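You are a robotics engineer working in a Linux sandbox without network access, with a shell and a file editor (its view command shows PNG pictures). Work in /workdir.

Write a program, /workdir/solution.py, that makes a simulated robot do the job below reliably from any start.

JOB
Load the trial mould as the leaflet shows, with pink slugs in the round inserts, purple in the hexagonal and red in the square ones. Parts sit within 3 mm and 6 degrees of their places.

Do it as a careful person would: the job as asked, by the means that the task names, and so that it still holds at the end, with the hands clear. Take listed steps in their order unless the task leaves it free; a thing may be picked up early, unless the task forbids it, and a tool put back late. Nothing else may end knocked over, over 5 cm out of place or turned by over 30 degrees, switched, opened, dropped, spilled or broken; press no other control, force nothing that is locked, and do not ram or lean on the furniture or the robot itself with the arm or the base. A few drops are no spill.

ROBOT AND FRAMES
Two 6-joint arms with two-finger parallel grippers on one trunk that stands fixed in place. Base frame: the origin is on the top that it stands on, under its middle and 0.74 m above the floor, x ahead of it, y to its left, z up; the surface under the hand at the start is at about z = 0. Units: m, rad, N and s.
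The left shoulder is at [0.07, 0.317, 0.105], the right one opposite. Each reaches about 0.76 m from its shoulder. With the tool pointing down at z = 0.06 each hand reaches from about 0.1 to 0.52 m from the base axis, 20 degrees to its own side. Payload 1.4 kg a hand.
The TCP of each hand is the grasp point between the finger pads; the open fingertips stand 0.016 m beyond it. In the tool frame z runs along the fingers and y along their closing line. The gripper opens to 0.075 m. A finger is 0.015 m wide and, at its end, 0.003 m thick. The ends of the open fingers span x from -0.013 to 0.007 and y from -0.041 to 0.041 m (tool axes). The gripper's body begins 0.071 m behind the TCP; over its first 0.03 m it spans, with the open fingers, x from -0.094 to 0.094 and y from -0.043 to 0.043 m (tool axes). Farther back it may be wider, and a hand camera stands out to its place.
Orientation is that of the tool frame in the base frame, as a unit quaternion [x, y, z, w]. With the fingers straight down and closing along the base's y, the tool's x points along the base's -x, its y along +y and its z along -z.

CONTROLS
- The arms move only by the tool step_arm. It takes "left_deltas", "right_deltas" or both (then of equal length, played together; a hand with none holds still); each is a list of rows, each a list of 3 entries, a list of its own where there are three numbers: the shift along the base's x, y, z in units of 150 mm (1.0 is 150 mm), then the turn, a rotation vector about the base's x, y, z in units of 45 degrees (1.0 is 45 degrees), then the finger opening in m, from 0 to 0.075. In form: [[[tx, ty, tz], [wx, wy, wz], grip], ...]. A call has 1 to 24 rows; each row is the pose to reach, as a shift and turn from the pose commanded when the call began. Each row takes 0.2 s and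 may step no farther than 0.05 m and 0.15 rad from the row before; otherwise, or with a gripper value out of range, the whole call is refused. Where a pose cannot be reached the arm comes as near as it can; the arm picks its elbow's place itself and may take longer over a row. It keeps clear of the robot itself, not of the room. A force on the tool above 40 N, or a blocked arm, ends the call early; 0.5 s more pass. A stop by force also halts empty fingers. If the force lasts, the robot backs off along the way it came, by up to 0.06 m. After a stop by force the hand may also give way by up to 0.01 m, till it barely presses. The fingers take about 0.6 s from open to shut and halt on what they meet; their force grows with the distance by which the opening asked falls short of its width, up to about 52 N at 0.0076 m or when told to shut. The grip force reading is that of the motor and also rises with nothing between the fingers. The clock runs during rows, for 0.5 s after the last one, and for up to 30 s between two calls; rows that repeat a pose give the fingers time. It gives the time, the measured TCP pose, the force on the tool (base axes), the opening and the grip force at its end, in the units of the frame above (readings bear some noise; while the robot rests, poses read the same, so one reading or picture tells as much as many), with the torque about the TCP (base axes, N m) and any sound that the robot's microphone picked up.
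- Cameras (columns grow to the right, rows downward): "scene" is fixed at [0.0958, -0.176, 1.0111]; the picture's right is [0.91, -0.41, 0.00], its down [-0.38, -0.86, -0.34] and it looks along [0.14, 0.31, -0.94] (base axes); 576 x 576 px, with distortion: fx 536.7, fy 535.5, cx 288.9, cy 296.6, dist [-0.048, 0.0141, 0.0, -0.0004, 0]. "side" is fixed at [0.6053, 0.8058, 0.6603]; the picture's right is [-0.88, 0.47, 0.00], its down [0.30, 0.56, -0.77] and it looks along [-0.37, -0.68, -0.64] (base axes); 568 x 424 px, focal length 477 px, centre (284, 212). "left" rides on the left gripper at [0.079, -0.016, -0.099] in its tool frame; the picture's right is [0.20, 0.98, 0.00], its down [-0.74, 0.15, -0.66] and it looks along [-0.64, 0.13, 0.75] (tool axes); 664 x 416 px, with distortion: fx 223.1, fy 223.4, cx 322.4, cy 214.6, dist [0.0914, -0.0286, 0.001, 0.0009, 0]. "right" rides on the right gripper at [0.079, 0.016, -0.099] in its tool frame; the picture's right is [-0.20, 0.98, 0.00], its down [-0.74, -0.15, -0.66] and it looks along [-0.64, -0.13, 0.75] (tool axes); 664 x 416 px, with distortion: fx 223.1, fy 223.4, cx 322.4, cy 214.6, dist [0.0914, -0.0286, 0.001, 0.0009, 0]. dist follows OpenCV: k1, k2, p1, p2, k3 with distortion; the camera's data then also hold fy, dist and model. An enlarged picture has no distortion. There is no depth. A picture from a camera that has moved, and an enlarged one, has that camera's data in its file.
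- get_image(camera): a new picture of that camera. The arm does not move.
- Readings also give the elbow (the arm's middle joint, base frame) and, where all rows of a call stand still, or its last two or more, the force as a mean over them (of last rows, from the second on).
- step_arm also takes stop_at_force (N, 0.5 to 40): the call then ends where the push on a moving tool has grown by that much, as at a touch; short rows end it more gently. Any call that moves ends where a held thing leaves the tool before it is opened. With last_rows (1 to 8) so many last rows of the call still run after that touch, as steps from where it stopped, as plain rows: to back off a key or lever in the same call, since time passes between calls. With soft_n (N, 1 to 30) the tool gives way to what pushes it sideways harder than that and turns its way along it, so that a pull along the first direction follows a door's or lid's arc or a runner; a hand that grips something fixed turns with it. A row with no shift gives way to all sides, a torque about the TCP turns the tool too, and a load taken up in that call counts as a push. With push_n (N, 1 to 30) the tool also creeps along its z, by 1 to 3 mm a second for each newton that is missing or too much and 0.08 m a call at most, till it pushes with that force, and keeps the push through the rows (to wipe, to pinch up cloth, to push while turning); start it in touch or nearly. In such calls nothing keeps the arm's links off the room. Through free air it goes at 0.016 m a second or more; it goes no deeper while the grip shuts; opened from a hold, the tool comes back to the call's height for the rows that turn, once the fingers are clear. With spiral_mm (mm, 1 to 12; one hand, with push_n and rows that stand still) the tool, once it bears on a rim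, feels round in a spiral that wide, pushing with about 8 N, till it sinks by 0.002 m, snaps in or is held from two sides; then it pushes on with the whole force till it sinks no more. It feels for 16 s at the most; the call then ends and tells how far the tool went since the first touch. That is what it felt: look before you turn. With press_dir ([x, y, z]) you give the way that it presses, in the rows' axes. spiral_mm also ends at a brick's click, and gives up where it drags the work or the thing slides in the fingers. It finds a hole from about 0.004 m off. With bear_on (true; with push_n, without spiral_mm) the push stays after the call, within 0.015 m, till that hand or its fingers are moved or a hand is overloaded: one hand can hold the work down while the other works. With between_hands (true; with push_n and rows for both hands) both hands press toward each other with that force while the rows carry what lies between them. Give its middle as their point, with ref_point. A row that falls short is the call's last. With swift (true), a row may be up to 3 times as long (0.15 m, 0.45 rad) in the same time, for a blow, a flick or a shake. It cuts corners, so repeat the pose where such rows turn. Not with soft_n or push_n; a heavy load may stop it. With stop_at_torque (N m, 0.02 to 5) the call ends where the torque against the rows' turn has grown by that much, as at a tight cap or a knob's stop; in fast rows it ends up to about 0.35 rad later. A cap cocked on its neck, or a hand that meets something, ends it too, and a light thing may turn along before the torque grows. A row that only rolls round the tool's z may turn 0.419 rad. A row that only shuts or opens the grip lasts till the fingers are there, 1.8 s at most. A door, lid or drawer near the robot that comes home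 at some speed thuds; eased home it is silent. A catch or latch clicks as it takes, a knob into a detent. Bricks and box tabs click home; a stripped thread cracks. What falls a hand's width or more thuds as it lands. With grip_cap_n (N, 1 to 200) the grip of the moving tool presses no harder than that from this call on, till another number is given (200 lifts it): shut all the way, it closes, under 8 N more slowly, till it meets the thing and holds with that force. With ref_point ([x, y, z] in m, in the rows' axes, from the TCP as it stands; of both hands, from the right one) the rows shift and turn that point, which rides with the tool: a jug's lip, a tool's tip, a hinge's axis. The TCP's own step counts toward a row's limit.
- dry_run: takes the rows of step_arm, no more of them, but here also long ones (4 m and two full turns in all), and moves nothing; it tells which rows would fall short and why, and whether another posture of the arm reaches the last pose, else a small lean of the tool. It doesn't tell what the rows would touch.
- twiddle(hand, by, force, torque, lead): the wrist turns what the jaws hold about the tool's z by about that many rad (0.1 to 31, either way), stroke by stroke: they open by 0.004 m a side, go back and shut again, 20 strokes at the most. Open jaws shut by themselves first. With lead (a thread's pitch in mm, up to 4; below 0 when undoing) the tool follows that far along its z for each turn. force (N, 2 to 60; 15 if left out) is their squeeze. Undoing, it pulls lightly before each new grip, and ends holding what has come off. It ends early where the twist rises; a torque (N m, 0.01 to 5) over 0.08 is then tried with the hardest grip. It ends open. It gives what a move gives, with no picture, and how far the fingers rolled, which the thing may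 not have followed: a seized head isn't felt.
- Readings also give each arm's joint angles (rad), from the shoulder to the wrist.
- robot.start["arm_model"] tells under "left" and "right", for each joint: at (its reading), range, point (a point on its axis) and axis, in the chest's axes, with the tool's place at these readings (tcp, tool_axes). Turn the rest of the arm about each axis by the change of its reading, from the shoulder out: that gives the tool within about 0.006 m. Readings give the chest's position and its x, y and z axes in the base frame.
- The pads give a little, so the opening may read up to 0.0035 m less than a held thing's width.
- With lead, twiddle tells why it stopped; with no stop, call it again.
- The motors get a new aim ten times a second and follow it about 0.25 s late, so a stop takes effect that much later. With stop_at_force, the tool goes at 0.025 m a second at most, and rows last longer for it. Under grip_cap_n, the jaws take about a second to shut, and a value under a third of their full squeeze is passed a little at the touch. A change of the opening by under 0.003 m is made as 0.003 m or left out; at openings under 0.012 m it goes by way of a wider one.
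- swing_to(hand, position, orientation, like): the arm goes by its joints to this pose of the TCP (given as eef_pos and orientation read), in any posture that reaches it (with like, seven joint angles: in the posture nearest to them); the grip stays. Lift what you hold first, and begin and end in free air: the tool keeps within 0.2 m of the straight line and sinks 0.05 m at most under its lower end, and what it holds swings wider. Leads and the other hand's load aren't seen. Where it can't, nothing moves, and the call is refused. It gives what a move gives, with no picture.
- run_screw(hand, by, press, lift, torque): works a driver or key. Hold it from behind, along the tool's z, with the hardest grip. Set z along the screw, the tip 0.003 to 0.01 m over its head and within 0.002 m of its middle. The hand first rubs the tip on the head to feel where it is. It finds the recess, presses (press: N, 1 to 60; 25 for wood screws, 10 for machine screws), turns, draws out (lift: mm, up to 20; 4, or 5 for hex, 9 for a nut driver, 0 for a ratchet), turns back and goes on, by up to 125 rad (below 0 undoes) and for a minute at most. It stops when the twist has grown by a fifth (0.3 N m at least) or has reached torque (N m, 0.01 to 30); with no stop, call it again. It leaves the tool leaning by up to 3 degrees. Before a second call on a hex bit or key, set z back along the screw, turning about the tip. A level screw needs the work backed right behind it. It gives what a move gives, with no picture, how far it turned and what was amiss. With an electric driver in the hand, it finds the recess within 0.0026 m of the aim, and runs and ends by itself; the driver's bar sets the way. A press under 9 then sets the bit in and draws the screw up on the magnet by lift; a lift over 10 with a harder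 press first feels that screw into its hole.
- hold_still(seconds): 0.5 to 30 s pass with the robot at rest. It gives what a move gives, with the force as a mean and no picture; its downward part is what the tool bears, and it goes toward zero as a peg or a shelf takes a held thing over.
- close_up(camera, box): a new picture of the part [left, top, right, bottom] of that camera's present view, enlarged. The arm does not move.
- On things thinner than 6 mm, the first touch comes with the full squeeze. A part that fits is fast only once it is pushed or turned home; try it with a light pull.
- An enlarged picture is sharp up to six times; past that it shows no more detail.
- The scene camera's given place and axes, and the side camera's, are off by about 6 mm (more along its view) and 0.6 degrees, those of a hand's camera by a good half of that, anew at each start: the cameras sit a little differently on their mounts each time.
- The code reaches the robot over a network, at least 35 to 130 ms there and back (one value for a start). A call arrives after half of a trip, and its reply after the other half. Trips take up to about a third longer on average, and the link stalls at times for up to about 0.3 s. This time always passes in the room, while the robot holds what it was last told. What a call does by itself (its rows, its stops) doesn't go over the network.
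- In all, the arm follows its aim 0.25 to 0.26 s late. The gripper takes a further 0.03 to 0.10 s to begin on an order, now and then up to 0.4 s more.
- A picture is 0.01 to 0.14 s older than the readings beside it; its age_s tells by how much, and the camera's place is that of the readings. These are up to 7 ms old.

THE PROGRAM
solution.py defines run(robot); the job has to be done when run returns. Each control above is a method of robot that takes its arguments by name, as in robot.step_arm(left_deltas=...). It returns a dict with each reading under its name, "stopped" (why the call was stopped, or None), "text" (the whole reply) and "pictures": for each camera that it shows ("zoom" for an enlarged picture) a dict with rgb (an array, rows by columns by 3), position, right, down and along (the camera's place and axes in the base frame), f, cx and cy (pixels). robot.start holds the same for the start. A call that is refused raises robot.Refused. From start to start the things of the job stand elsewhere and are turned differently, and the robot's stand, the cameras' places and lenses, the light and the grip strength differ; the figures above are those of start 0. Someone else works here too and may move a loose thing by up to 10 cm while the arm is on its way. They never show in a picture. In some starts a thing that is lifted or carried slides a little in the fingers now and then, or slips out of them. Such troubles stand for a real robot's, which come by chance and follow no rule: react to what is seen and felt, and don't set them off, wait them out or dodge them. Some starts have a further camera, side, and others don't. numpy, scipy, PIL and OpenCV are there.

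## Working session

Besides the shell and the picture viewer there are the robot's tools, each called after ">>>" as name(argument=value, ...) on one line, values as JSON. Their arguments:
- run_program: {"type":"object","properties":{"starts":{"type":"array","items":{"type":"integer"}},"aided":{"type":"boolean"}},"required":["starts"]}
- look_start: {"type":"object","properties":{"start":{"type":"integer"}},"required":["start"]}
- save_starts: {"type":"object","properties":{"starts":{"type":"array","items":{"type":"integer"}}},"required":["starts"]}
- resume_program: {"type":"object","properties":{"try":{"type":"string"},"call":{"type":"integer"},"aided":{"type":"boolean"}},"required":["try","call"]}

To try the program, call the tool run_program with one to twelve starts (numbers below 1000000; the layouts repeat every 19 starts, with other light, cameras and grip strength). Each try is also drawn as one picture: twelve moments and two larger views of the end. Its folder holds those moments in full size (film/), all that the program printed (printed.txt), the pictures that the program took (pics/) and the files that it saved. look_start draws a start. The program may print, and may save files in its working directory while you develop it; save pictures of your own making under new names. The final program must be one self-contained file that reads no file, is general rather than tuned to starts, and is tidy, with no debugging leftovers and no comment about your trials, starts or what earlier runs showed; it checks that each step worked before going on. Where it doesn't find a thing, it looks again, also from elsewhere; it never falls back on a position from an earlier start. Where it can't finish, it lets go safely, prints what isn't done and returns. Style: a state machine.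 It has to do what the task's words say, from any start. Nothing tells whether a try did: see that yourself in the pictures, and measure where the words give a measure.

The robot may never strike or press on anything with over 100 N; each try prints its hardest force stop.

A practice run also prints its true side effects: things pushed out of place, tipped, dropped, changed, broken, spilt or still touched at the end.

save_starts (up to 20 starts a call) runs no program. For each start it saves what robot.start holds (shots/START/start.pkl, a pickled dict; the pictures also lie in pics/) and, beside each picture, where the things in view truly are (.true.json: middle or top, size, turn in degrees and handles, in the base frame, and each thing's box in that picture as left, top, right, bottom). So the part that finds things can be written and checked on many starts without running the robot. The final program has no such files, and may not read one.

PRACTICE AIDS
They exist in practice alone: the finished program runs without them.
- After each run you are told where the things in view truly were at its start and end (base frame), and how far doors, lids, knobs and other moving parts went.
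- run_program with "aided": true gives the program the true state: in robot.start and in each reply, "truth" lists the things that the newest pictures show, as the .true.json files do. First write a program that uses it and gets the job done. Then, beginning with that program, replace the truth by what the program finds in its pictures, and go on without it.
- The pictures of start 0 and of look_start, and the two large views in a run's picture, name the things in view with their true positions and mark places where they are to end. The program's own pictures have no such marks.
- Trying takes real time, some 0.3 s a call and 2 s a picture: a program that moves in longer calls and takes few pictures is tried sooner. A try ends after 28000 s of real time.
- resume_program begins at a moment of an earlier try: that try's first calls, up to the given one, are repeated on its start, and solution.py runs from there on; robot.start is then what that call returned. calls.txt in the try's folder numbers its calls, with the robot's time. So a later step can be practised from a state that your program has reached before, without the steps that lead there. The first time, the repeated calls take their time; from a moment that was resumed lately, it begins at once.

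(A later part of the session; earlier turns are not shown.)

```bash
cd /workdir && cat dev/src/g_hand.py dev/src/h_bench.py dev/src/i_plan.py
```

```text
# ---------------------------------------------------------------------------- the hand

def aim(position, heading, tilt=0.0):
    """Tool poses that face along a heading, with the fingers tilted forward from straight down."""
    return pose(position, about(2, heading) @ about(1, -tilt) @ DOWN)


class Hand:
    """One arm with its gripper and camera.  Poses are in the calibrated frame."""

    WIDE = 0.075

    def __init__(self, robot, side):
        self.robot, self.side = robot, side
        self.read(robot.start)
        self.linkage = Linkage(robot.start["arm_model"][side], robot.start["chest position"])
        self.lens = robot.start["pictures"][side]
        self.calibration = Calibration(self.linkage, inverse(self.reading) @ camera_pose(self.lens))
        self.opening = self.WIDE

    def read(self, reply):
        rotation = Rotation.from_quat(reply[f"{self.side}_orientation"]).as_matrix()
        self.reading, self.width = pose(reply[f"{self.side}_eef_pos"], rotation), reply[f"{self.side}_grip_width"]
        return reply.get("stopped")

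    @property
    def tool(self):
        return self.calibration.true_tool(self.reading)

    def azimuth(self, point):
        offset = point[..., :2] - self.linkage.foot[:2]
        return np.arctan2(offset[..., 1], offset[..., 0])

    def station(self, radius, azimuth, z, swivel=0.0, tilt=0.0):
        """A tool pose given about the arm's foot."""
        return flat_pose(*self.linkage.foot, azimuth) @ aim((radius, 0, z), swivel, tilt)

    def rows(self, path):
        goals = self.calibration.reading_for(np.array(path))
        shifts, turns = goals[:, :3, 3] - self.reading[:3, 3], rotvec(goals @ inverse(self.reading))
        return {f"{self.side}_deltas": [[list(shift / 0.15), list(turned / (45 * DEG)), self.opening]
                                        for shift, turned in zip(shifts, turns)]}

    def follow(self, path, pace=35 * MM, **options):
        """Move through some poses at a pace per row; returns why the arm stopped early, or None."""
        start, steps = self.tool, []
        for goal in path:
            step = step_between(start, goal, np.zeros(3))
            count = int(max(length(step[:3]) / pace, length(step[3:]) / (3.6 * pace))) + 1
            steps += list(nudged(start, np.outer(np.arange(1, count + 1) / count, step), np.zeros(3)))
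            start = goal
        for first in range(0, len(steps), 24):
            if stopped := self.read(self.robot.step_arm(**self.rows(steps[first:first + 24]), **options)):
                return stopped
        return None

    def can_follow(self, path):
        """Whether the robot finds all of a path in reach and clear of itself."""
        chosen = np.unique(np.linspace(0, len(path) - 1, 20).round().astype(int))
        return "every row is in reach" in self.robot.dry_run(**self.rows(np.array(path)[chosen]))["text"]

    def set_fingers(self, opening, **options):
        self.opening = opening
        self.read(self.robot.step_arm(**{f"{self.side}_deltas": [[[0, 0, 0], [0, 0, 0], opening]] * 2}, **options))

    def view(self, picture):
        self.reading = camera_pose(picture) @ inverse(self.calibration.nominal_mount)
        return View(picture, self.tool @ self.calibration.mount(), placed(hand_blocks(self.width), self.tool))

    def look(self):
        return self.view(self.robot.get_image(camera=self.side)["pictures"][self.side])

    def zoom(self, point, radius):
        """An enlarged view of what lies within a radius of a point."""
        whole = View(self.lens, self.tool @ self.calibration.mount())
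        half = np.clip(radius * whole.scale_at(point), whole.size[1] / 12, whole.size[1] / 2) * whole.size / whole.size[1]
        corner = np.clip(whole.project(point) - half, 0, whole.size - 2 * half)
        reply = self.robot.close_up(camera=self.side, box=[int(v) for v in (*corner, *(corner + 2 * half))])
        return self.view(reply["pictures"]["zoom"])


# ---------------------------------------------------------------------------- what is on the bench

ANY_LEAN = range(0, 181, 30)
CELL = 4 * MM
GRID = np.dstack([*np.meshgrid(np.arange(-0.2, 0.85, CELL), np.arange(-0.95, 0.95, CELL), indexing="ij"), np.zeros((263, 475))])


@dataclass(eq=False)
class Thing:
    """A thing that has been found; a seated one is placed relative to its host."""
    kind: Kind
    local: np.ndarray
    host: "Thing" = None
    seat: int = None

    @property
    def where(self):
        return self.host.where @ self.local if self.host else self.local

    @property
    def middle(self):
        return apply(self.where, self.kind.shape.middle)

    @property
    def fallen(self):
        return lean_of(self.where) > 10 * DEG

    @property
    def level(self):
        """The height of a large thing's face."""
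        return (self.local[2, 3] if self.host else 0.0) + self.kind.patch[2] * MM

    def move(self, where):
        if self.host:
            self.host.move(where @ inverse(self.local))
        else:
            self.local = where

    def distance(self, points):
        """How far points lie beside it, as seen from above."""
        sides = hull(apply(self.where, self.kind.shape.points)[:, :2])
        return (points[..., :2] @ sides[:, :2].T + sides[:, 2]).max(-1)

    def covers(self, points, margin=0.0):
        return self.distance(points) < margin


def patch_kernel(kind, yaw):
    """A filter that answers to a patch of the kind's size with nothing of that colour around it."""
    half, rim = np.array(kind.patch[:2]) * MM, 16 * MM
    span = np.arange(-int((length(half) + rim) / CELL) - 1, int((length(half) + rim) / CELL) + 2) * CELL
    local = np.dstack(np.meshgrid(span, span, indexing="ij")) @ about(2, yaw)[:2, :2]
    beyond = (np.abs(local) - half).max(-1) if kind.large else length(local) - half[0]
    inner, ring = beyond < 0, (beyond > CELL) & (beyond < CELL + rim)
    return (inner / inner.sum() - ring / ring.sum()).astype(np.float32)


def leads(view, kind, count, level=None, contrast=False):
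    """Level poses at which a view shows something of a kind's size and colour.

    With contrast, only what is lighter or darker than its surroundings counts."""
    points = GRID + (level or kind.patch[2] * MM) * UP
    share, seen = view.from_above(kind.colour, points)
    if contrast:
        value = view.sample(view.rgb.max(2), view.project(points))
        share = share * (cv2.absdiff(value, cv2.medianBlur(value, 19)) > 12)
    share = np.where(seen, share, 0.4).astype(np.float32)
    yaws = np.arange(0, 180, 6) * DEG if kind.large else [0.0]
    answers = np.array([cv2.filter2D(share, -1, patch_kernel(kind, yaw)) for yaw in yaws])
    best, result = answers.max(0) * (seen | kind.large), []
    while len(result) < count and best.max() > 0.3:
        i, j = np.unravel_index(best.argmax(), best.shape)
        result.append(flat_pose(*points[i, j], yaws[answers[:, i, j].argmax()]))
        best[length(points - points[i, j]) < (kind.patch[0] + 16) * MM] = 0
    return result


def attitudes(kind, leans):
    """Rotations that lean a small part's axis by each of some angles, in all directions and with all spins."""
    return np.array([about(2, heading * DEG) @ about(1, lean * DEG) @ about(2, spin * DEG)
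                     for lean in leans if lean <= 90 or not kind.reversible
                     for heading in np.arange(0, 360, 20 / max(np.sin(lean * DEG), 0.05))
                     for spin in np.arange(0, 360 / kind.shape.symmetry, 30 if lean % 180 else 15)])


def track(views, kind, shape, where, sigma, blocks, sure=0.72):
    """A thing's fit near its last pose or, if that is not sure, after it has slid or tipped."""
    fit = locate(views, shape, [where], sigma, blocks)
    if fit.quality > sure:
        return fit
    if kind.large:
        rotations = np.array([where[:3, :3] @ turn((x * DEG, y * DEG, 0)) for x in range(-21, 22, 7) for y in (-5, 0, 5)])
    else:
        rotations = attitudes(kind, ANY_LEAN)
    guesses = pose(apply(where, kind.shape.middle), rotations) @ pose(-kind.shape.middle)
    other = locate(views, shape, guesses, spread(6, 6, *((2.5, 3) if kind.large else (9, 9))), blocks)
    other.where = max(other.where @ kind.twins, key=lambda twin: np.trace(twin[:3, :3].T @ where[:3, :3]))
    return other if other.merit > 1.1 * fit.merit else fit


def signed_distance(area):
    """Distance of each cell from an area, negative inside it; specks do not count."""
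    area = cv2.morphologyEx(area.astype(np.uint8), cv2.MORPH_OPEN, np.ones((6, 6), np.uint8))
    return (cv2.distanceTransform(1 - area, cv2.DIST_L2, 5) - cv2.distanceTransform(area, cv2.DIST_L2, 5)) * CELL


class Bench:
    """The things found so far, and a map of the rest: bare top, the sloping leaflet and anything else."""

    def __init__(self, foot):
        self.foot, self.things = foot, []
        self.bare, self.paper = length(GRID - foot) < 0.125, np.zeros(GRID.shape[:2], bool)
        self.distances = np.ones((*GRID.shape[:2], 2), np.float32)

    def all(self, *kinds):
        return [thing for thing in self.things if thing.kind in kinds]

    def one(self, kind):
        return next(iter(self.all(kind)), None)

    def missing(self, kind):
        return max(max(len(kind.seats), 1) - len(self.all(kind)), 0)

    def free_seats(self, kind):
        taken = [thing.seat for thing in self.all(kind)]
        return [seat for seat in range(len(kind.seats)) if seat not in taken]

    def seat_pose(self, kind, seat):
        return self.one(kind.host).where @ kind.seats[seat]

    def wanted(self, step):
        """The parts that are in their seats, and those that a step has yet to seat, as if they were."""
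        return [thing for thing in self.things if thing.host] + [
            Thing(kind, kind.seats[seat], self.one(kind.host), seat) for kind in step for seat in self.free_seats(kind)]

    def shape_of(self, thing):
        """A thing's shape with all that is seated on it."""
        return thing.kind.shape.joined([(self.shape_of(part), part.local) for part in self.things if part.host is thing])

    def blocks(self, but=None):
        """What hides the view, apart from one thing and what is seated on it."""
        return [block for thing in self.things if thing is not but and (but is None or thing.host is not but)
                for block in placed(thing.kind.shape.blocks, thing.where)]

    def top(self):
        """The height above which the way is free."""
        return max([0.07] + [apply(thing.where, thing.kind.shape.points)[:, 2].max() for thing in self.things]) + 18 * MM

    def support(self, point):
        """The height at which a part would rest at a point, and the kind of thing that would carry it."""
        under = [(thing.level, thing.kind) for thing in self.things if thing.kind.large and thing.covers(point)]
        return max(under, key=lambda pair: pair[0], default=(0.0, None))

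    def explains(self, view, point, colour=None):
        """Whether the line of sight through a point meets a known small thing, of any colour or of one."""
        sight = unit(point - view.eye)
        return any(length(np.cross(thing.middle - view.eye, sight)) < thing.kind.shape.radius + 8 * MM
                   for thing in self.things if not thing.kind.large and colour in (None, thing.kind.colour))

    def add(self, thing):
        """Enter a thing, unless one that is more surely recognised has its place; those less so give way."""
        def clashes(other):
            if thing.kind.large and other.kind.large:
                return abs(other.middle[2] - thing.middle[2]) < 15 * MM and other.covers(thing.middle)
            return thing.kind.large == other.kind.large and length(other.middle - thing.middle) < 10 * MM

        def rank(other):
            return other.host is None, KINDS.index(other.kind)

        rivals = [other for other in self.things if clashes(other)]
        if all(rank(thing) < rank(other) for other in rivals):
            self.forget(*rivals)
            self.things.append(thing)
            self.bare |= thing.covers(GRID, 12 * MM)

    def forget(self, *things):
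        self.things = [thing for thing in self.things if thing not in things and thing.host not in things]

    def forget_loose(self):
        self.forget(*(thing for thing in self.things if not thing.host and thing.kind is not MOULD))

    def chart(self, view):
        """Add what a view shows of the bench top to the map."""
        green, seen = view.from_above("green", GRID)
        white, _ = view.from_above("steel", GRID)
        self.bare |= seen & (green > 0.5) & (length(GRID - view.eye) < 0.7)
        self.paper |= cv2.blur(white * seen, (7, 7)) > 0.4
        self.distances = np.dstack([signed_distance(~self.bare), signed_distance(~self.bare & ~self.paper)])

    def room_from_things(self, points):
        """Distance of points from the bench top and from the known things."""
        room = points[..., 2].copy()
        for thing in self.things:
            near = length(points - thing.middle) < thing.kind.shape.radius + 50 * MM
            nearby = points[near]
            for planes in placed(thing.kind.shape.blocks, thing.where):
                room[near] = np.minimum(room[near], (nearby @ planes[:, :3].T + planes[:, 3]).max(-1))
        return room

    def room_from_others(self, points):
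        """Distance of points from all else, which is taken to be tall; paper is taken to lean back."""
        cells = np.clip(((points[..., :2] - GRID[0, 0, :2]) / CELL).round().astype(int), 0, np.array(GRID.shape[:2]) - 1)
        anything, upright = np.moveaxis(self.distances[cells[..., 0], cells[..., 1]], -1, 0)
        return np.minimum(anything + 0.5 * points[..., 2], upright)

    def free_spots(self, count):
        """Places on the bench top, in easy reach, with the most room around them."""
        points = GRID[::3, ::3].reshape(-1, 3)
        points = points[(length(points - self.foot) > 0.17) & (length(points - self.foot) < 0.33) & (points[:, 0] > 0.12)]
        room = np.min([self.room_from_others(points), *(thing.distance(points) for thing in self.things)], 0)
        worth, spots = np.minimum(room, 0.12) - 0.1 * np.abs(length(points - self.foot) - 0.23), []
        while len(spots) < count and (not spots or worth.max() > 35 * MM):
            spots.append(points[worth.argmax()])
            worth[length(points - spots[-1]) < 60 * MM] = 0
        return np.array(spots)

    def guesses(self, view, kind, lead, leans):
        """Poses in which a small part may rest, at one of some leans, on the line of sight through a lead."""
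        pixel, shape, result = view.project(lead[:3, 3]), kind.shape, []
        for level in sorted({0.0, *(thing.level for thing in self.things if thing.kind.large)}):
            for rotation in attitudes(kind, leans):
                sunk = kind.sunk * MM * (rotation[2, 2] > 0.99)
                height = level - sunk - ((shape.points - shape.middle) @ rotation[2]).min()
                point = view.on_plane(pixel, kind.patch[2] * MM if len(leans) == 1 else height + sunk / 2)[0]
                face, under = self.support(point)
                if abs(face - level) < MM and (under is RACK or not sunk):
                    result.append(pose((*point[:2], height), rotation) @ pose(-shape.middle))
        return result


# ---------------------------------------------------------------------------- planning

TILTS = np.arange(-180, 180, 5) * DEG


def grips(kind, fallen):
    """Tool poses in a part's frame with the pads on either side of its axis; a lying hexagon offers only its corners."""
    holds = (kind.hold, *kind.other_holds) if fallen else (kind.hold,)
    spins = (90, 120) if fallen and kind.shape.symmetry == 6 else (90,)
    return np.vstack([aim((0, 0, hold * MM), spin * DEG, TILTS) for hold in holds for spin in spins]) @ pose(-(TIP if fallen else PAD))


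def open_for(kind, extra):
    return min((kind.width + extra) * MM, Hand.WIDE)


class Planner:
    """Chooses grips, places and routes that suit the arm's joints and keep the hand off everything."""

    def __init__(self, hand, bench):
        self.hand, self.bench = hand, bench

    def body(self, opening, load):
        """Points of the hand and of its load in the tool frame, and the room that each should have."""
        points = hand_points(opening, self.hand.calibration.mount()[:3, 3])
        if load is not None:
            points = np.vstack([points, load])
        return points, np.minimum(3.5 * MM + 0.15 * length(points[:, ::2] - (0, 16 * MM)), 18 * MM)

    def lifted(self, tools, load=None):
        """Tool poses raised until the hand and its load pass over everything on the bench."""
        lowest = apply(tools, self.body(Hand.WIDE, load)[0])[..., 2].min(-1)
        return raised(tools, np.maximum(self.bench.top() - lowest, 0))

    def room_from_arm(self, points, angles):
        """Distance of points from the arm's own pedestal and upper arm."""
        (shoulder, elbow, *_), _ = self.hand.linkage.joints(angles)
        foot, rooms = np.broadcast_to(self.hand.linkage.foot, shoulder.shape), []
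        for start, end, radius in ((foot, foot + 0.1 * UP, 0.06), (shoulder, elbow, 0.03)):
            offset, axis = points - start[:, None], (end - start)[:, None]
            share = np.clip((offset * axis).sum(-1) / (axis * axis).sum(-1), 0, 1)
            rooms.append(length(offset - share[..., None] * axis) - radius)
        return np.minimum(*rooms)

    def strain(self, tools):
        """How near tool poses bring the joints to their ends; infinite beyond them."""
        angles = self.hand.calibration.angles_for(tools)
        play = np.minimum(angles - Linkage.LOW, Linkage.HIGH - angles)
        cost = 0.6 * (np.clip(1 - play / 0.3, 0, 1) ** 2).sum(-1) + angles[..., 4:] ** 2 @ (0.3, 0.05)
        return np.where(play.min(-1) > 0, cost, np.inf)

    def cost(self, tools, opening, load=None):
        """How awkward and how tight tool poses are; infinite where they cannot be taken."""
        cost = self.strain(tools)
        cost[tools[..., 2, 2] > -0.3] = np.inf
        valid = np.isfinite(cost)
        if valid.any():
            body, wanted = self.body(opening, load)
            points = apply(tools[valid], body)
            known = (self.bench.room_from_things(points) / wanted).min(-1)
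            vague = (np.minimum(self.bench.room_from_others(points),
                                self.room_from_arm(points, self.hand.calibration.angles_for(tools[valid]))) / wanted).min(-1)
            cost[valid] += np.where(known > 0.15, 3 * np.clip(1 - known, 0, 1) ** 2, np.inf) + np.maximum(1 - vague, 0) ** 2
        return cost

    def route(self, start, goal, load=None):
        """Tool poses from above one pose to above another, straight in the joints or by way of open ground."""
        linkage, ends = self.hand.linkage, self.lifted(np.array([start, goal]), load)
        hubs = [self.hand.station(0.22, self.hand.azimuth(end[:3, 3]), 0.15) for end in ends]
        options = []
        for via in ([], hubs[:1], hubs[1:], hubs):
            angles = linkage.solve(np.array([ends[0], *via, ends[1]]))
            legs = [np.linspace(first, last, int(np.abs(last - first).max() / 0.08) + 2)[1:]
                    for first, last in zip(angles, angles[1:])]
            path = self.lifted(linkage.forward(np.vstack([angles[:1], *legs])), load)
            cost = np.minimum(self.cost(path, self.hand.opening, load), 50)
            options.append((cost[1:].max() + 0.3 * len(via), path))
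        return list(min(options, key=lambda option: option[0])[1])

    def feasible(self, tool, load=None):
        return self.hand.can_follow([*self.route(self.hand.tool, tool, load), tool])

    def visit_cost(self, tools, opening, parts):
        """The cost of tool poses at some poses of a part, and of lifting that part from there."""
        cost = self.cost(tools, opening)
        valid = np.isfinite(cost)
        climb = np.broadcast_to(np.maximum(self.bench.top() - parts[..., 2, 3], 0), cost.shape)
        cost[valid] += 0.5 * np.minimum(self.strain(raised(tools[valid], climb[valid])), 6)
        return cost

    def seatings(self, kind, options):
        """For each grip, the tool poses at which a part is let go in a free seat, and their costs."""
        seats = np.array([self.bench.seat_pose(kind, seat) for seat in self.bench.free_seats(kind)])
        targets = (raised(seats, kind.slack * MM)[:, None] @ kind.twins).reshape(-1, 4, 4)
        goals = targets @ options[:, None]
        return goals, self.visit_cost(goals, open_for(kind, 8), targets)

    def restings(self, kind, options):
        """For each grip, tool poses at which a part is set down on the bench, and their costs; upright is best."""
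        tools = np.vstack([aim(spot, self.hand.azimuth(spot) + swivel * DEG, np.arange(-40, 51, 5) * DEG)
                           for spot in self.bench.free_spots(4) for swivel in (-90, -45, 0, 45, 90)])
        parts = tools @ inverse(options)[:, None]
        climb = 2 * MM - apply(parts, kind.shape.points[::3])[..., 2].min(-1)
        goals, parts, lean = raised(tools, climb), raised(parts, climb), np.arccos(np.clip(parts[..., 2, 2], -1, 1))
        ends = [(np.pi / 2, 4)] if kind.sunk else [(0, 0), (np.pi / 2, 4), (np.pi, 0 if kind.reversible else 8)]
        cost = np.min([price + 8 * (lean - rest) ** 2 for rest, price in ends], 0)
        hopeful = cost < cost.min() + 6
        cost[hopeful] += self.visit_cost(goals[hopeful], open_for(kind, 14), parts[hopeful])
        return goals, np.where(hopeful, cost, np.inf)

    def grip(self, thing, placings):
        """The best twin of a thing and grip on it that also serve for one of some placings, or None."""
        kind, options = thing.kind, grips(thing.kind, thing.fallen)
        tools = thing.where @ kind.twins @ options[:, None]
        cost = self.visit_cost(tools, open_for(kind, 14), thing.where)
        usable = np.isfinite(cost).any(1)
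        if not usable.any():
            return None
        options, tools = options[usable], tools[usable]
        tilts = np.arctan2(options[:, 1, 2], -options[:, 2, 2])
        cost = cost[usable] + (placings(kind, options)[1].min(1) + 0.5 * np.minimum((tilts - 10 * DEG) ** 2, 1))[:, None]
        for _ in range(12):
            option, twin = np.unravel_index(cost.argmin(), cost.shape)
            if np.isinf(cost[option, twin]):
                break
            if self.feasible(tools[option, twin]):
                return kind.twins[twin], options[option]
            cost[length(tools[..., :3, :3] - tools[option, twin, :3, :3]).max(-1) < 0.1] = np.inf
        return None

    def place(self, kind, hold, placings):
        """The best of some placings for a held part, as a tool pose, or None."""
        (goals,), (cost,) = placings(kind, inverse(hold)[None])
        load = apply(hold, kind.shape.points[::7])
        return next((goals[k] for k in cost.argsort()[:12] if np.isfinite(cost[k]) and self.feasible(goals[k], load)), None)
```

```bash
cd /workdir && sed -n 1,270p dev/src/j_loader.py
```

```text
# ---------------------------------------------------------------------------- the job

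class Setback(Exception):
    """A step did not work."""


class State(Enum):
    FIND_MOULD = auto()
    CALIBRATE = auto()
    SURVEY = auto()
    CHOOSE = auto()
    PICK = auto()
    CARRY = auto()
    ALIGN = auto()
    INSERT = auto()
    SET_DOWN = auto()
    CHECK = auto()
    RECOVER = auto()
    REVIEW = auto()
    GIVE_UP = auto()
    FINISH = auto()
    DONE = auto()


class Loader:
    """The state machine.  Each state is the method of its name, which returns the next state."""

    PATIENCE = 14       # setbacks in a row
    SEARCHES = 5        # surveys in a row
    # Views of the mould for the calibration: height, swivel and tilt.
    CALIBRATION_VIEWS = [(0.15, 0, 0), (0.12, 50, 0), (0.11, 80, 20), (0.11, 0, 0), (0.12, -50, 0), (0.11, -80, 20), (0.11, 0, 10)]
    # Views of the mould for a review: how much farther out, azimuth and swivel.
    REVIEW_VIEWS = [(0, 0, 0), (0, 0, 45), (0, 0, -45), (0.1, 0, 0), (0.08, 25, 0), (0.08, -25, 0), (-0.06, 25, 0), (-0.06, -25, 0)]
    # Views of the bench: radius, azimuth and tilt; and how these change from one survey to the next.
    SURVEY_VIEWS = [(0.145, 0, 0), (0.145, -30, 0), (0.145, -60, 0), (0.3, -50, 18), (0.3, -17, 18), (0.3, 17, 18),
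                    (0.3, 50, 18), (0.145, 60, 0), (0.145, 30, 0)]
    SURVEY_SHIFTS = [(0, 0, 0), (0.05, 14, 0), (0, -14, 0), (0.08, -7, 5), (0, 20, 0)]

    def __init__(self, robot):
        self.robot = robot
        self.hand = self.bench = self.planner = None
        self.part = None        # the thing being handled
        self.grip = None        # the tool's planned pose in the part's frame
        self.hold = None        # the part's pose in the tool frame, while it is held
        self.target = None      # the part as it will be once it is seated
        self.setbacks = self.searches = self.stalls = 0
        self.charted = self.reviewed = False

    def run(self):
        state = State.FIND_MOULD
        while state is not State.DONE:
            closing = state in (State.GIVE_UP, State.FINISH)
            try:
                state = getattr(self, state.name.lower())()
            except (Setback, self.robot.Refused) as trouble:
                print(f"{state.name}: {trouble}")
                self.setbacks += 1
                state = {State.GIVE_UP: State.FINISH, State.FINISH: State.DONE}.get(state, State.RECOVER)
            if self.setbacks > self.PATIENCE and not closing:
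                state = State.GIVE_UP

    @property
    def step(self):
        """The kinds of the first step that is not complete."""
        return next((step for step in STEPS if any(self.bench.free_seats(kind) for kind in step)), [])

    # ------------------------------------------------------------------------ moving

    @property
    def load(self):
        return None if self.hold is None else apply(self.hold, self.part.kind.shape.points[::7])

    def holding(self):
        return abs(self.hand.width - self.part.kind.width * MM) < 6 * MM

    def follow(self, path, pace, **options):
        stopped = self.hand.follow(path, pace, **options)
        if self.hold is not None and not self.holding():
            raise Setback(f"the {self.part.kind.name} has left the fingers")
        return stopped

    def move(self, path, pace=35 * MM, **options):
        if stopped := self.follow(path, pace, **options):
            raise Setback(f"the arm stopped: {stopped}")

    def rise(self):
        """Lift the hand straight up, gently at first, until it is clear of everything."""
        height = self.planner.lifted(self.hand.tool, self.load)[2, 3] - self.hand.tool[2, 3]
        if height > 5 * MM:
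            self.move(raised(self.hand.tool, np.array([*(step for step in np.array([5, 12, 22]) * MM if step < height), height])), 22 * MM)

    def travel(self, goal):
        """Go to a pose, or to above it where it is low."""
        self.rise()
        self.move(self.planner.route(self.hand.tool, goal, self.load)[1:])

    def miss(self, goal):
        """How far the fingertips and the load are from where a tool pose would have them; height counts less."""
        points = np.vstack([PAD] if self.hold is None else [PAD, self.load])
        error = apply(goal, points) - apply(self.hand.tool, points)
        return length(error * (1, 1, 0.3)).max()

    def approach(self, goal, tolerance):
        """Steer to a pose close over something; returns whether the hand was near it already."""
        if self.miss(goal) > 3 * tolerance:
            self.move([goal], 5 * MM, stop_at_force=25)
            return False
        for _ in range(3):
            if self.miss(goal) > tolerance:
                self.move([goal], 5 * MM)
        return True

    def lower(self, goal, force=8):
        """Go down to a pose until the hand meets something; returns the height that is left."""
        for _ in range(3):
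            stopped = self.follow([goal], 3 * MM, stop_at_force=force)
            left = self.hand.tool[2, 3] - goal[2, 3]
            if stopped or left < 2 * MM:
                break
        return left

    def release(self, extra):
        self.hand.set_fingers(min(self.hand.width + extra * MM, Hand.WIDE))
        self.hold = None
        self.rise()

    def put_down(self):
        """Set the held part on a free spot, as upright as the arm allows."""
        goal = self.planner.place(self.part.kind, self.hold, self.planner.restings)
        if goal is None:
            raise Setback(f"there is no place to set the {self.part.kind.name} down")
        self.travel(goal)
        self.approach(raised(goal, 14 * MM), 3 * MM)
        self.lower(raised(goal, -8 * MM), 7)
        self.part = Thing(self.part.kind, self.hand.tool @ self.hold)
        self.release(14)

    # ------------------------------------------------------------------------ looking

    def held_blocks(self):
        return [] if self.hold is None else placed(self.part.kind.shape.blocks, self.hand.tool @ self.hold)

    def blocks(self, but=None):
        return self.bench.blocks(but) + self.held_blocks()

    def close_view(self, kind, where):
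        if kind.large:
            return self.hand.look()
        return self.hand.zoom(apply(where, kind.shape.middle), kind.shape.height / 2 + 20 * MM)

    def sight(self, thing, views, sigma):
        """A large thing's pose in some views if it is about where it was, else None."""
        fit = locate(views, self.bench.shape_of(thing), [thing.where], sigma, self.blocks(thing))
        note("sight", thing.kind.name, fit, thing.where, 0)
        return fit if fit.quality > 0.5 and fit.seen > 0.05 else None

    def recognise(self, view, kind, guesses, sigma, bar=0.6, known=None):
        """The pose of a thing that is near one of some guesses, or None."""
        fit = locate([view], self.bench.shape_of(known) if known else kind.shape, guesses, sigma, self.blocks(known))
        share = view.share(kind.colour, kind.shape, fit.where)
        note("recognise", kind.name, fit, None, share)
        return fit.where if fit.quality > bar and fit.seen > (0.55 if kind.large else 0.45) and share > 0.3 else None

    def spot(self, view, kind, sigma, level=None, height=0.0, known=None):
        """The pose of a large thing anywhere in a view, or None."""
        for lead in leads(view, kind, 3, level):
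            if length(lead[:3, 3] - view.eye) < 0.5:
                guesses = [levelled(lead, height) @ flat_pose(0, 0, 0, (half + yaw) * DEG)
                           for half in range(0, 360 // kind.shape.symmetry, 180) for yaw in (-4, 0, 4)]
                where = self.recognise(view, kind, guesses, sigma, known=known)
                if where is not None:
                    return where
        return None

    def find_large(self, view, kind, depth):
        """Look for a large thing on the bench top and, in a deeper search, on top of others."""
        for height in (0.0, 0.025, 0.05, 0.07) if depth == 2 else (0.0,):
            sigma = spread(8, 10, 4, 3) if depth == 2 else spread(6, 1.5, 0.7, 2)
            where = self.spot(view, kind, sigma, height + kind.patch[2] * MM, height)
            if where is not None:
                self.bench.add(Thing(kind, where))
            if not self.bench.missing(kind):
                break

    def find_small(self, view, kind, depth):
        """Look for parts that stand (depth 0), that may have fallen (1) or that may lean in any way (2)."""
        bench, leans = self.bench, ((0,), (0, *kind.leans), ANY_LEAN)[depth]
        sigma = spread(7, 7, 9, 9) if depth == 2 else spread(6, 2, 0.7, 7)
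        found = leads(view, kind, 8)
        if depth and kind.colour == "steel":
            found += leads(view, kind, 6, contrast=True)
        for lead in found:
            point = lead[:3, 3]
            if (not bench.missing(kind) or length(point - view.eye) > 0.5 or not 0.07 < length(point - bench.foot) < 0.68
                    or bench.explains(view, point, kind.colour if depth else None)):
                continue
            if guesses := bench.guesses(view, kind, lead, leans):
                close = self.hand.zoom(point, kind.shape.height / 2 + 25 * MM)
                where = self.recognise(close, kind, guesses, sigma, (0.6, 0.65, 0.68)[depth])
                if where is not None:
                    bench.add(Thing(kind, where))

    def measure_hold(self, view):
        kind, tool = self.part.kind, self.hand.tool
        fit = track([view], kind, kind.pinched, tool @ self.hold, spread(2, 2, 3, 3), self.bench.blocks(), 0.6 if kind.large else 0.72)
        note("hold", kind.name, fit, tool @ self.hold, 0)
        if fit.quality < 0.5:
            raise Setback(f"the {kind.name} cannot be made out in the fingers")
        self.hold = inverse(tool) @ fit.where

    def learn(self, view, rough=False):
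        """Add a view of the mould to the calibration."""
        mould, calibration = self.bench.one(MOULD), self.hand.calibration
        guesses = [mould.where @ flat_pose(0, 0, 0, yaw * DEG) for yaw in ((-6, 0, 6) if rough else (0,))]
        fit = locate([view], MOULD.shape, guesses, spread(15, 6, 4, 3) if rough else spread(4, 3, 1, 1), tries=2000)
        note("learn", "mould", fit, mould.where, 0)
        if fit.quality > 0.55 and fit.seen > 0.5:
            calibration.add_sighting(self.hand.reading, view.camera, fit)
            mould.move(calibration.solve(mould.where))

    @staticmethod
    def sits(part, fit):
        """Whether a fit shows a part home in its seat."""
        error = apply(fit.where, part.kind.shape.middle) - part.middle
        return length(error[:2]) < 4 * MM and abs(error[2]) < 3 * MM and fit.where[:3, 2] @ part.where[:3, 2] > np.cos(5 * DEG)

    def inspect(self, view, part):
        """Whether a part is in its seat, as seen from here; None if that cannot be told."""
        kind, blocks = part.kind, self.blocks(part)
        outline = Outline(view, kind.shape, part.where, blocks)
        if outline.weights.sum() < 0.35 * outline.whole:
            return None
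        close = view if kind.large else self.close_view(kind, part.where)
        fit = locate([close], kind.shape, [part.where], spread(1.5, 1.5, 2, 2), blocks)
        share = close.behind(blocks).share(kind.colour, kind.shape, fit.where)
        note("inspect", kind.name, fit, part.where, share)
        if fit.quality > 0.62 and share > 0.25:
            return self.sits(part, fit)
        return None if fit.quality > 0.5 and share > 0.25 else False

    # ------------------------------------------------------------------------ states

    def find_mould(self):
        """Choose the arm that has the mould before it."""
        picture = self.robot.start["pictures"]["scene"]
        hints = leads(View(picture, camera_pose(picture)), MOULD, 1)
        for side in ("left", "right") if hints and hints[0][1, 3] > 0 else ("right", "left"):
            self.hand = Hand(self.robot, side)
            self.bench = Bench(self.hand.linkage.foot)
            self.planner = Planner(self.hand, self.bench)
            self.move([raised(self.hand.tool, max(0.16 - self.hand.tool[2, 3], 0))])
            for radius, azimuth in ((0.145, 0), (0.145, 25), (0.145, -25), (0.22, 0)):
                self.travel(self.hand.station(radius, azimuth * DEG, 0.16))
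                where = self.spot(self.hand.look(), MOULD, spread(10, 8, 4, 3))
                if where is not None:
                    self.bench.add(Thing(MOULD, levelled(where, 0)))
                    return State.CALIBRATE
        raise Setback("the mould is not to be seen")

    def calibrate(self):
        """Look at the mould and the fingers from several sides, and correct the arm's model by them."""
        hand, calibration = self.hand, self.hand.calibration
        azimuth = hand.azimuth(self.bench.one(MOULD).middle)
        for height, swivel, tilt in self.CALIBRATION_VIEWS:
            self.travel(hand.station(0.21, azimuth, height, swivel * DEG, tilt * DEG))
            view = hand.look()
            fingers = locate([View(view.picture, view.camera, placed([PALM], hand.tool))],
                             Shape([finger(1, hand.width), finger(-1, hand.width)]), [hand.tool], spread(3.5, 3.5, 0.35, 0.35))
            if fingers.quality > 0.7:
                calibration.add_fingers(view.camera, fingers)
```

```bash
cd /workdir && sed -n 270,520p dev/src/j_loader.py; cat dev/shim.py dev/build.py
```

```text
                calibration.add_fingers(view.camera, fingers)
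            self.learn(view, rough=len(calibration.sightings) < 3)
        if len(calibration.sightings) < 6:
            raise Setback("the views of the mould do not agree")
        return State.SURVEY

    def survey(self):
        """Look over the bench for all that is missing; each further search goes deeper."""
        hand, bench = self.hand, self.bench
        hand.opening = Hand.WIDE
        depth = min(self.searches + self.charted, 2)
        for radius, azimuth, tilt in np.add(self.SURVEY_VIEWS, self.SURVEY_SHIFTS[self.searches]):
            station = hand.station(radius, azimuth * DEG, 0.16, 0, tilt * DEG)
            if self.searches and self.planner.cost(station[None], Hand.WIDE)[0] > 2:
                continue
            self.travel(station)
            view = hand.look()
            if not self.charted:
                self.learn(view)
                view = hand.view(view.picture)
            for kind in KINDS:
                if bench.missing(kind):
                    (self.find_large if kind.large else self.find_small)(view, kind, depth if kind in self.step else 0)
            bench.chart(view)
            if self.charted and not any(map(bench.missing, KINDS)):
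                break
        self.searches += 1
        self.charted = True
        return State.CHOOSE

    def choose(self):
        """Take the next part of the present step: one that lies on the mould, or else the farthest."""
        bench, step, mould = self.bench, self.step, self.bench.one(MOULD)
        mould.move(levelled(mould.where, 0))
        if step in ([LID], []) and not self.reviewed:
            return State.REVIEW
        if not step:
            return State.FINISH
        if any(map(bench.missing, step)):
            return State.SURVEY if self.searches < self.SEARCHES else State.GIVE_UP
        self.searches = self.stalls = 0
        loose = [thing for thing in bench.all(*step) if not thing.host]
        for self.part in sorted(loose, key=lambda thing: (not mould.covers(thing.middle), -length(thing.middle - bench.foot))):
            if self.plan_grip():
                return State.PICK
        bench.forget_loose()
        raise Setback("the fingers cannot get at any of the parts")

    def plan_grip(self):
        """Plan a grip that seats the part, or else one that sets it down in a better way."""
        for placings in (self.planner.seatings, self.planner.restings):
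            if plan := self.planner.grip(self.part, placings):
                twin, self.grip = plan
                self.part.move(self.part.where @ twin)
                note("plan", placings.__name__, np.degrees(np.arccos(-self.grip[2, 2])), np.degrees(np.arccos(-(self.part.where @ self.grip)[2, 2])))
                return True
        return False

    def pick(self):
        """Steer the open fingers round the part by sight, close them and lift."""
        part, kind, hand = self.part, self.part.kind, self.hand
        hand.opening = open_for(kind, 14)
        self.travel(part.where @ self.grip)
        for attempt in range(6):
            view = self.close_view(kind, part.where)
            sure = 1.0 if part.fallen and not attempt else 0.6 if kind.large else 0.72
            fit = track([view], kind, kind.shape, part.where, spread(4, 3, 1, 4), self.blocks(part), sure)
            share = view.share(kind.colour, kind.shape, fit.where)
            note("pick", kind.name, fit, part.where, share)
            if fit.quality < 0.55 or share < (0.5 if kind in SLUGS else 0.2):
                self.bench.forget_loose()
                raise Setback(f"the {kind.name} is not where it was")
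            change = step_between(part.where, fit.where, kind.shape.middle)
            part.move(fit.where)
            if length(change[:3]) > 15 * MM or length(change[3:]) > 10 * DEG:
                if not self.plan_grip():
                    raise Setback(f"the fingers cannot get at the {kind.name}")
                self.travel(part.where @ self.grip)
                continue
            tool = part.where @ self.grip
            rise = apply(part.where, kind.shape.points)[:, 2].max() + 15 * MM - apply(tool, PAD)[2]
            if self.approach(raised(tool, rise), 1.2 * MM):
                break
        else:
            raise Setback(f"the hand does not come to rest over the {kind.name}")
        if self.lower(tool) > 3 * MM and self.lower(tool, 11) > 3 * MM:
            raise Setback(f"the fingers met something above the {kind.name}")
        hand.set_fingers(0.0, grip_cap_n=kind.squeeze)
        note("grip", kind.name, hand.width)
        if not self.holding():
            raise Setback(f"the fingers missed the {kind.name}")
        self.hold = inverse(hand.tool) @ part.where
        self.bench.forget(part)
        self.rise()
        return State.CARRY

    def carry(self):
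        """Measure the part in the fingers and take it over a free seat."""
        kind, bench = self.part.kind, self.bench
        self.measure_hold(self.close_view(kind, self.hand.tool @ self.hold))
        goal = self.planner.place(kind, self.hold, self.planner.seatings) if bench.free_seats(kind) else None
        if goal is None:
            return State.SET_DOWN
        host, where = bench.one(kind.host), raised(goal @ self.hold, -kind.slack * MM)
        seat = min(bench.free_seats(kind), key=lambda seat: gap(bench.seat_pose(kind, seat), where))
        self.target = Thing(kind, inverse(host.where) @ where, host, seat)
        self.travel(goal)
        return State.ALIGN

    def goal(self):
        """The tool's pose with the part seated; after each stall, a little off it in a new direction."""
        aside = 1.1 * MM * np.sqrt(self.stalls) * about(2, 2.4 * self.stalls)[0]
        return shifted(self.target.where @ inverse(self.hold), aside)

    def align(self):
        """Steer the part over its seat, with both in the same picture."""
        kind, hand, host = self.part.kind, self.hand, self.target.host
        for _ in range(6):
            views = [hand.look()]
            if not kind.large:
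                views.append(hand.zoom(apply(hand.tool @ self.hold, kind.shape.middle) - kind.shape.middle, 45 * MM))
            self.measure_hold(views[-1])
            fit = self.sight(host, views, spread(3, 1.5, 0.7, 1.5))
            if fit is None:
                raise Setback(f"the {host.kind.name} is not where it was")
            host.move(fit.where)
            hover = raised(self.goal(), (kind.entry + 5) * MM)
            note("miss", self.miss(hover) / MM)
            if np.isinf(self.planner.cost(raised(hover[None], -kind.entry * MM), hand.width)[0]):
                raise Setback(f"the {kind.name} has slid in the fingers")
            if self.approach(hover, (1.2 if kind.large else 0.8) * MM):
                return State.INSERT
        raise Setback(f"the {kind.name} does not come to rest over its seat")

    def insert(self):
        """Lower the part by touch, and let go once it is well in."""
        kind = self.part.kind
        goal, way = raised(self.goal(), (kind.slack - 1) * MM), (kind.entry - kind.slack + 1) * MM
        left = self.lower(goal)
        note("left", left / MM, self.miss(raised(goal, left)) / MM)
        if left > 3 * MM and not kind.give:
            left = self.lower(raised(self.hand.tool, -left), 14)
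            note("left2", left / MM)
        if left > way - 6 * MM:
            self.stalls += 1
            self.move([raised(self.hand.tool, way - left + 5 * MM)], 5 * MM)
            if self.stalls % 3 == 0:
                raise Setback(f"the {kind.name} does not go in")
            return State.ALIGN
        self.part = Thing(kind, kind.seats[self.target.seat], self.target.host, self.target.seat)
        self.release(9)
        return State.CHECK

    def set_down(self):
        """Put a part on the bench that cannot be seated the way it is held."""
        self.setbacks += 1
        self.put_down()
        return State.CHECK

    def check(self):
        """See where the part has come to rest."""
        part, kind = self.part, self.part.kind
        fit = track([self.close_view(kind, part.where)], kind, kind.shape, part.where, spread(2, 2, 3, 3), self.blocks(),
                    1.0 if not part.host else 0.6 if kind.large else 0.72)
        note("check", kind.name, fit, part.where, 0)
        if part.host and fit.quality > 0.55 and self.sits(part, fit):
            self.bench.add(part)
            self.setbacks, self.reviewed = 0, False
            return State.CHOOSE
        if fit.quality > 0.65:
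            self.bench.add(Thing(kind, fit.where))
        if part.host:
            raise Setback(f"the {kind.name} is not in its place")
        return State.CHOOSE

    def recover(self):
        """Let go of nothing that is safely held, and back off upward."""
        if not self.charted:
            return State.FIND_MOULD
        if self.hand.opening == 0 and (self.hold is None or not self.holding()):
            self.hold = None
            self.hand.set_fingers(open_for(self.part.kind, 14))
        self.rise()
        return State.REVIEW

    def review(self):
        """Find the mould again, and see which of the seats so far hold their parts."""
        hand, bench, mould = self.hand, self.bench, self.bench.one(MOULD)
        if self.hold is None:
            hand.opening = Hand.WIDE
        votes, looks = {part: [] for part in bench.wanted(self.step)}, 0
        for farther, aside, swivel in self.REVIEW_VIEWS:
            radius = np.clip(length(mould.middle[:2] - bench.foot[:2]) - 0.02 + farther, 0.15 if self.hold is None else 0.21, 0.36)
            self.travel(hand.station(radius, hand.azimuth(mould.middle) + aside * DEG, 0.13, swivel * DEG, max(radius - 0.25, 0) * 3))
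            view = hand.look().behind(self.held_blocks())
            fit = self.sight(mould, [view], spread(3, 1.5, 0.7, 1.5))
            level = max(thing.level for thing in bench.all(MOULD, LID) if thing is mould or thing.host)
            where = fit.where if fit and fit.seen > 0.3 else self.spot(view, MOULD, spread(8, 1.5, 0.7, 2), level, known=mould)
            if where is None:
                continue
            mould.move(where)
            for part, opinions in votes.items():
                if True not in opinions:
                    opinions.append(self.inspect(view, part))
            looks += 1
            if looks == 3 or all(True in opinions or opinions.count(False) > 1 for opinions in votes.values()):
                break
        if not looks:
            raise Setback("the mould is not to be seen")
        for part, opinions in votes.items():
            if True in opinions and part not in bench.things:
                bench.add(part)
            elif True not in opinions and opinions.count(False) > 1:
                bench.forget(part)
        self.reviewed = True
        return State.CHOOSE if self.hold is None else State.CARRY

    def give_up(self):
        """Set down whatever is still held."""
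        if self.hold is not None and self.holding():
            self.put_down()
        self.hold = None
        return State.FINISH

    def finish(self):
        """Say what is left undone, and take the hand away from the mould."""
        for kind in (kind for step in STEPS for kind in step):
            if empty := len(self.bench.free_seats(kind)):
                print(f"Not done: {empty} x {kind.name}")
        if mould := self.bench.one(MOULD):
            azimuth = self.hand.azimuth(mould.middle)
            self.travel(self.hand.station(0.17, azimuth - np.copysign(65 * DEG, azimuth), 0.17))
        return State.DONE


def run(robot):
    Loader(robot).run()
import pickle, time, traceback, builtins
_T0=time.time(); _R=[None]; _L=[]; _P=[]
def print(*a):
    s='%3d ! '%(len(_R[0].log) if _R[0] else 0)+' '.join(map(str,a)); _L.append(s); _P.append(s)
def note(tag,*a):
    n=len(_R[0].log) if _R[0] else 0
    if len(a)==4 and isinstance(a[1],Fit):
        name,f,prior,share=a
        d='' if prior is None else ' d(%.1f %.1f %.1f|%.1f %.1f)'%(*(f.where[:3,3]-prior[:3,3])/MM,np.degrees(np.arccos(np.clip(f.where[:3,2]@prior[:3,2],-1,1))),rotvec(f.where@inverse(prior))[2]/DEG)
        _L.append('%3d  %s %s q%.2f s%.2f c%.2f at(%.0f %.0f %.1f|%.1f)%s'%(n,tag,name,f.quality,f.seen,share,*f.where[:3,3]/MM,lean_of(f.where)/DEG,d))
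    else: _L.append('%3d  %s '%(n,tag)+' '.join(str(np.round(x,4)) if not isinstance(x,str) else x for x in a))
def _strip(r):
    r=dict(r)
    if 'pictures' in r: r['pictures']={c:{k:v for k,v in p.items() if k!='rgb'} for c,p in r['pictures'].items()}
    return r
class _Rec:
    def __init__(s,robot): s.robot=robot; s.start=robot.start; s.Refused=robot.Refused; s.log=[]
    def __getattr__(s,name):
        def f(**kw):
            try: r=getattr(s.robot,name)(**kw)
            except s.Refused as e: s.log.append((name,kw,str(e))); raise
            s.log.append((name,kw,_strip(r))); return r
        return f
def _wrap(name):
    f=getattr(Loader,name)
    def g(self):
        _L.append('%3d %s %s t=%.0f'%(len(_R[0].log),name.upper(),self.part.kind.name if self.part and name not in('choose','survey','review') else '',time.time()-_T0)); return f(self)
    setattr(Loader,name,g)
for _s in State:
    if _s is not State.DONE: _wrap(_s.name.lower())
def run(robot):
    _R[0]=rec=_Rec(robot)
    try: Loader(rec).run()
    except Exception: print(traceback.format_exc())
    finally:
        pickle.dump((_strip(robot.start),rec.log),open('log.pkl','wb')); open('notes.txt','w').write('\n'.join(_L)+'\n')
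        builtins.print('%d calls, %.0f s, %d remarks'%(len(rec.log),time.time()-_T0,len(_P))); builtins.print('\n'.join(_P[:4]+_P[4:][-3:])[-700:])
"""build.py [shim...] -> solution.py ; build.py core -> dev/core.py only"""
import sys,glob,re
src=''.join(open(f).read() for f in sorted(glob.glob('/workdir/dev/src/*.py'))).rstrip()+'\n'
open('/workdir/dev/core.py','w').write(src+'\n\ndef note(*a):\n    pass\n')
if sys.argv[1:]!=['core']:
    if not sys.argv[1:]: src=re.sub(r'(?m)^ *note\(.*\n','',src)
    for f in sys.argv[1:]: src+='\n\n'+open(f).read()
    open('/workdir/solution.py','w').write(src)
```

```bash
cd /workdir && python dev/build.py dev/shim.py && python -c "import solution"
```

```text
(no output)
```

>>> run_program(starts=[101], aided=true)

```text
start 101: the program ran to its end; ended at 5121 s after 2245 calls; force stops 0; side effects: none; picture: runs/013_start101/film.png
truly, at the start (base frame, m): mould base middle [0.23, -0.365, 0.014], turned -91.0 degrees; round insert middle [0.197, -0.141, 0.014], turned -100.0 degrees; silicone slug middle [0.167, -0.644, 0.015], turned -115.0 degrees; hexagonal insert middle [0.067, -0.105, 0.014], turned -103.0 degrees; round insert middle [0.263, -0.056, 0.014], turned -104.0 degrees; silicone slug middle [0.235, -0.616, 0.015], turned -115.0 degrees; silicone slug middle [0.212, -0.546, 0.015], turned -115.0 degrees; square insert middle [0.305, -0.129, 0.014], turned -52.0 degrees; silicone slug middle [0.212, -0.665, 0.015], turned -115.0 degrees; square insert middle [0.123, -0.098, 0.014], turned -124.0 degrees; silicone slug middle [0.189, -0.595, 0.015], turned -115.0 degrees; guide pin middle [0.442, -0.009, 0.041], turned -101.0 degrees; hexagonal insert middle [0.401, -0.32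, 0.014], turned -61.0 degrees; guide pin middle [0.433, -0.056, 0.041], turned -101.0 degrees; guide pin middle [0.424, -0.103, 0.041], turned -101.0 degrees; guide pin middle [0.415, -0.15, 0.041], turned -101.0 degrees
truly, at the end (base frame, m): mould base middle [0.23, -0.365, 0.014], turned -91.0 degrees; round insert middle [0.203, -0.315, 0.028], turned 151.0 degrees; silicone slug middle [0.253, -0.312, 0.048], turned -10.0 degrees; hexagonal insert middle [0.201, -0.365, 0.028], turned 149.0 degrees; round insert middle [0.256, -0.315, 0.036], turned -121.0 degrees; silicone slug middle [0.258, -0.367, 0.041], turned -133.0 degrees; silicone slug middle [0.212, -0.546, 0.015], turned -115.0 degrees; square insert middle [0.256, -0.416, 0.028], turned 179.0 degrees; silicone slug middle [0.257, -0.416, 0.041], turned -171.0 degrees; square insert middle [0.201, -0.415, 0.028], turned 0.0 degrees; silicone slug middle [0.169, -0.648, 0.015], turned -109.0 degrees; guide pin middle [0.442, -0.009, 0.041], turned -101.0 degrees; hexagonal insert middle [0.258, -0.366, 0.028], turned -91.0 degrees; guide pin middle [0.433, -0.056, 0.041], turned -101.0 degrees; guide pin middle [0.424, -0.103, 0.041], turned -101.0 degrees; guide pin middle [0.415, -0.15, 0.041], turned -101.0 degrees
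2245 calls, 7015 s, 16 remarks
347 ! PICK: the red slug is not where it was
622 ! PICK: the round insert has left the fingers
823 ! PICK: the hexagonal insert has left the fingers
1086 ! PICK: the fingers missed the red slug
2244 ! Not done: 4 x guide pin
2244 ! Not done: 1 x lid
2244 ! Not done: 1 x thermometer
```

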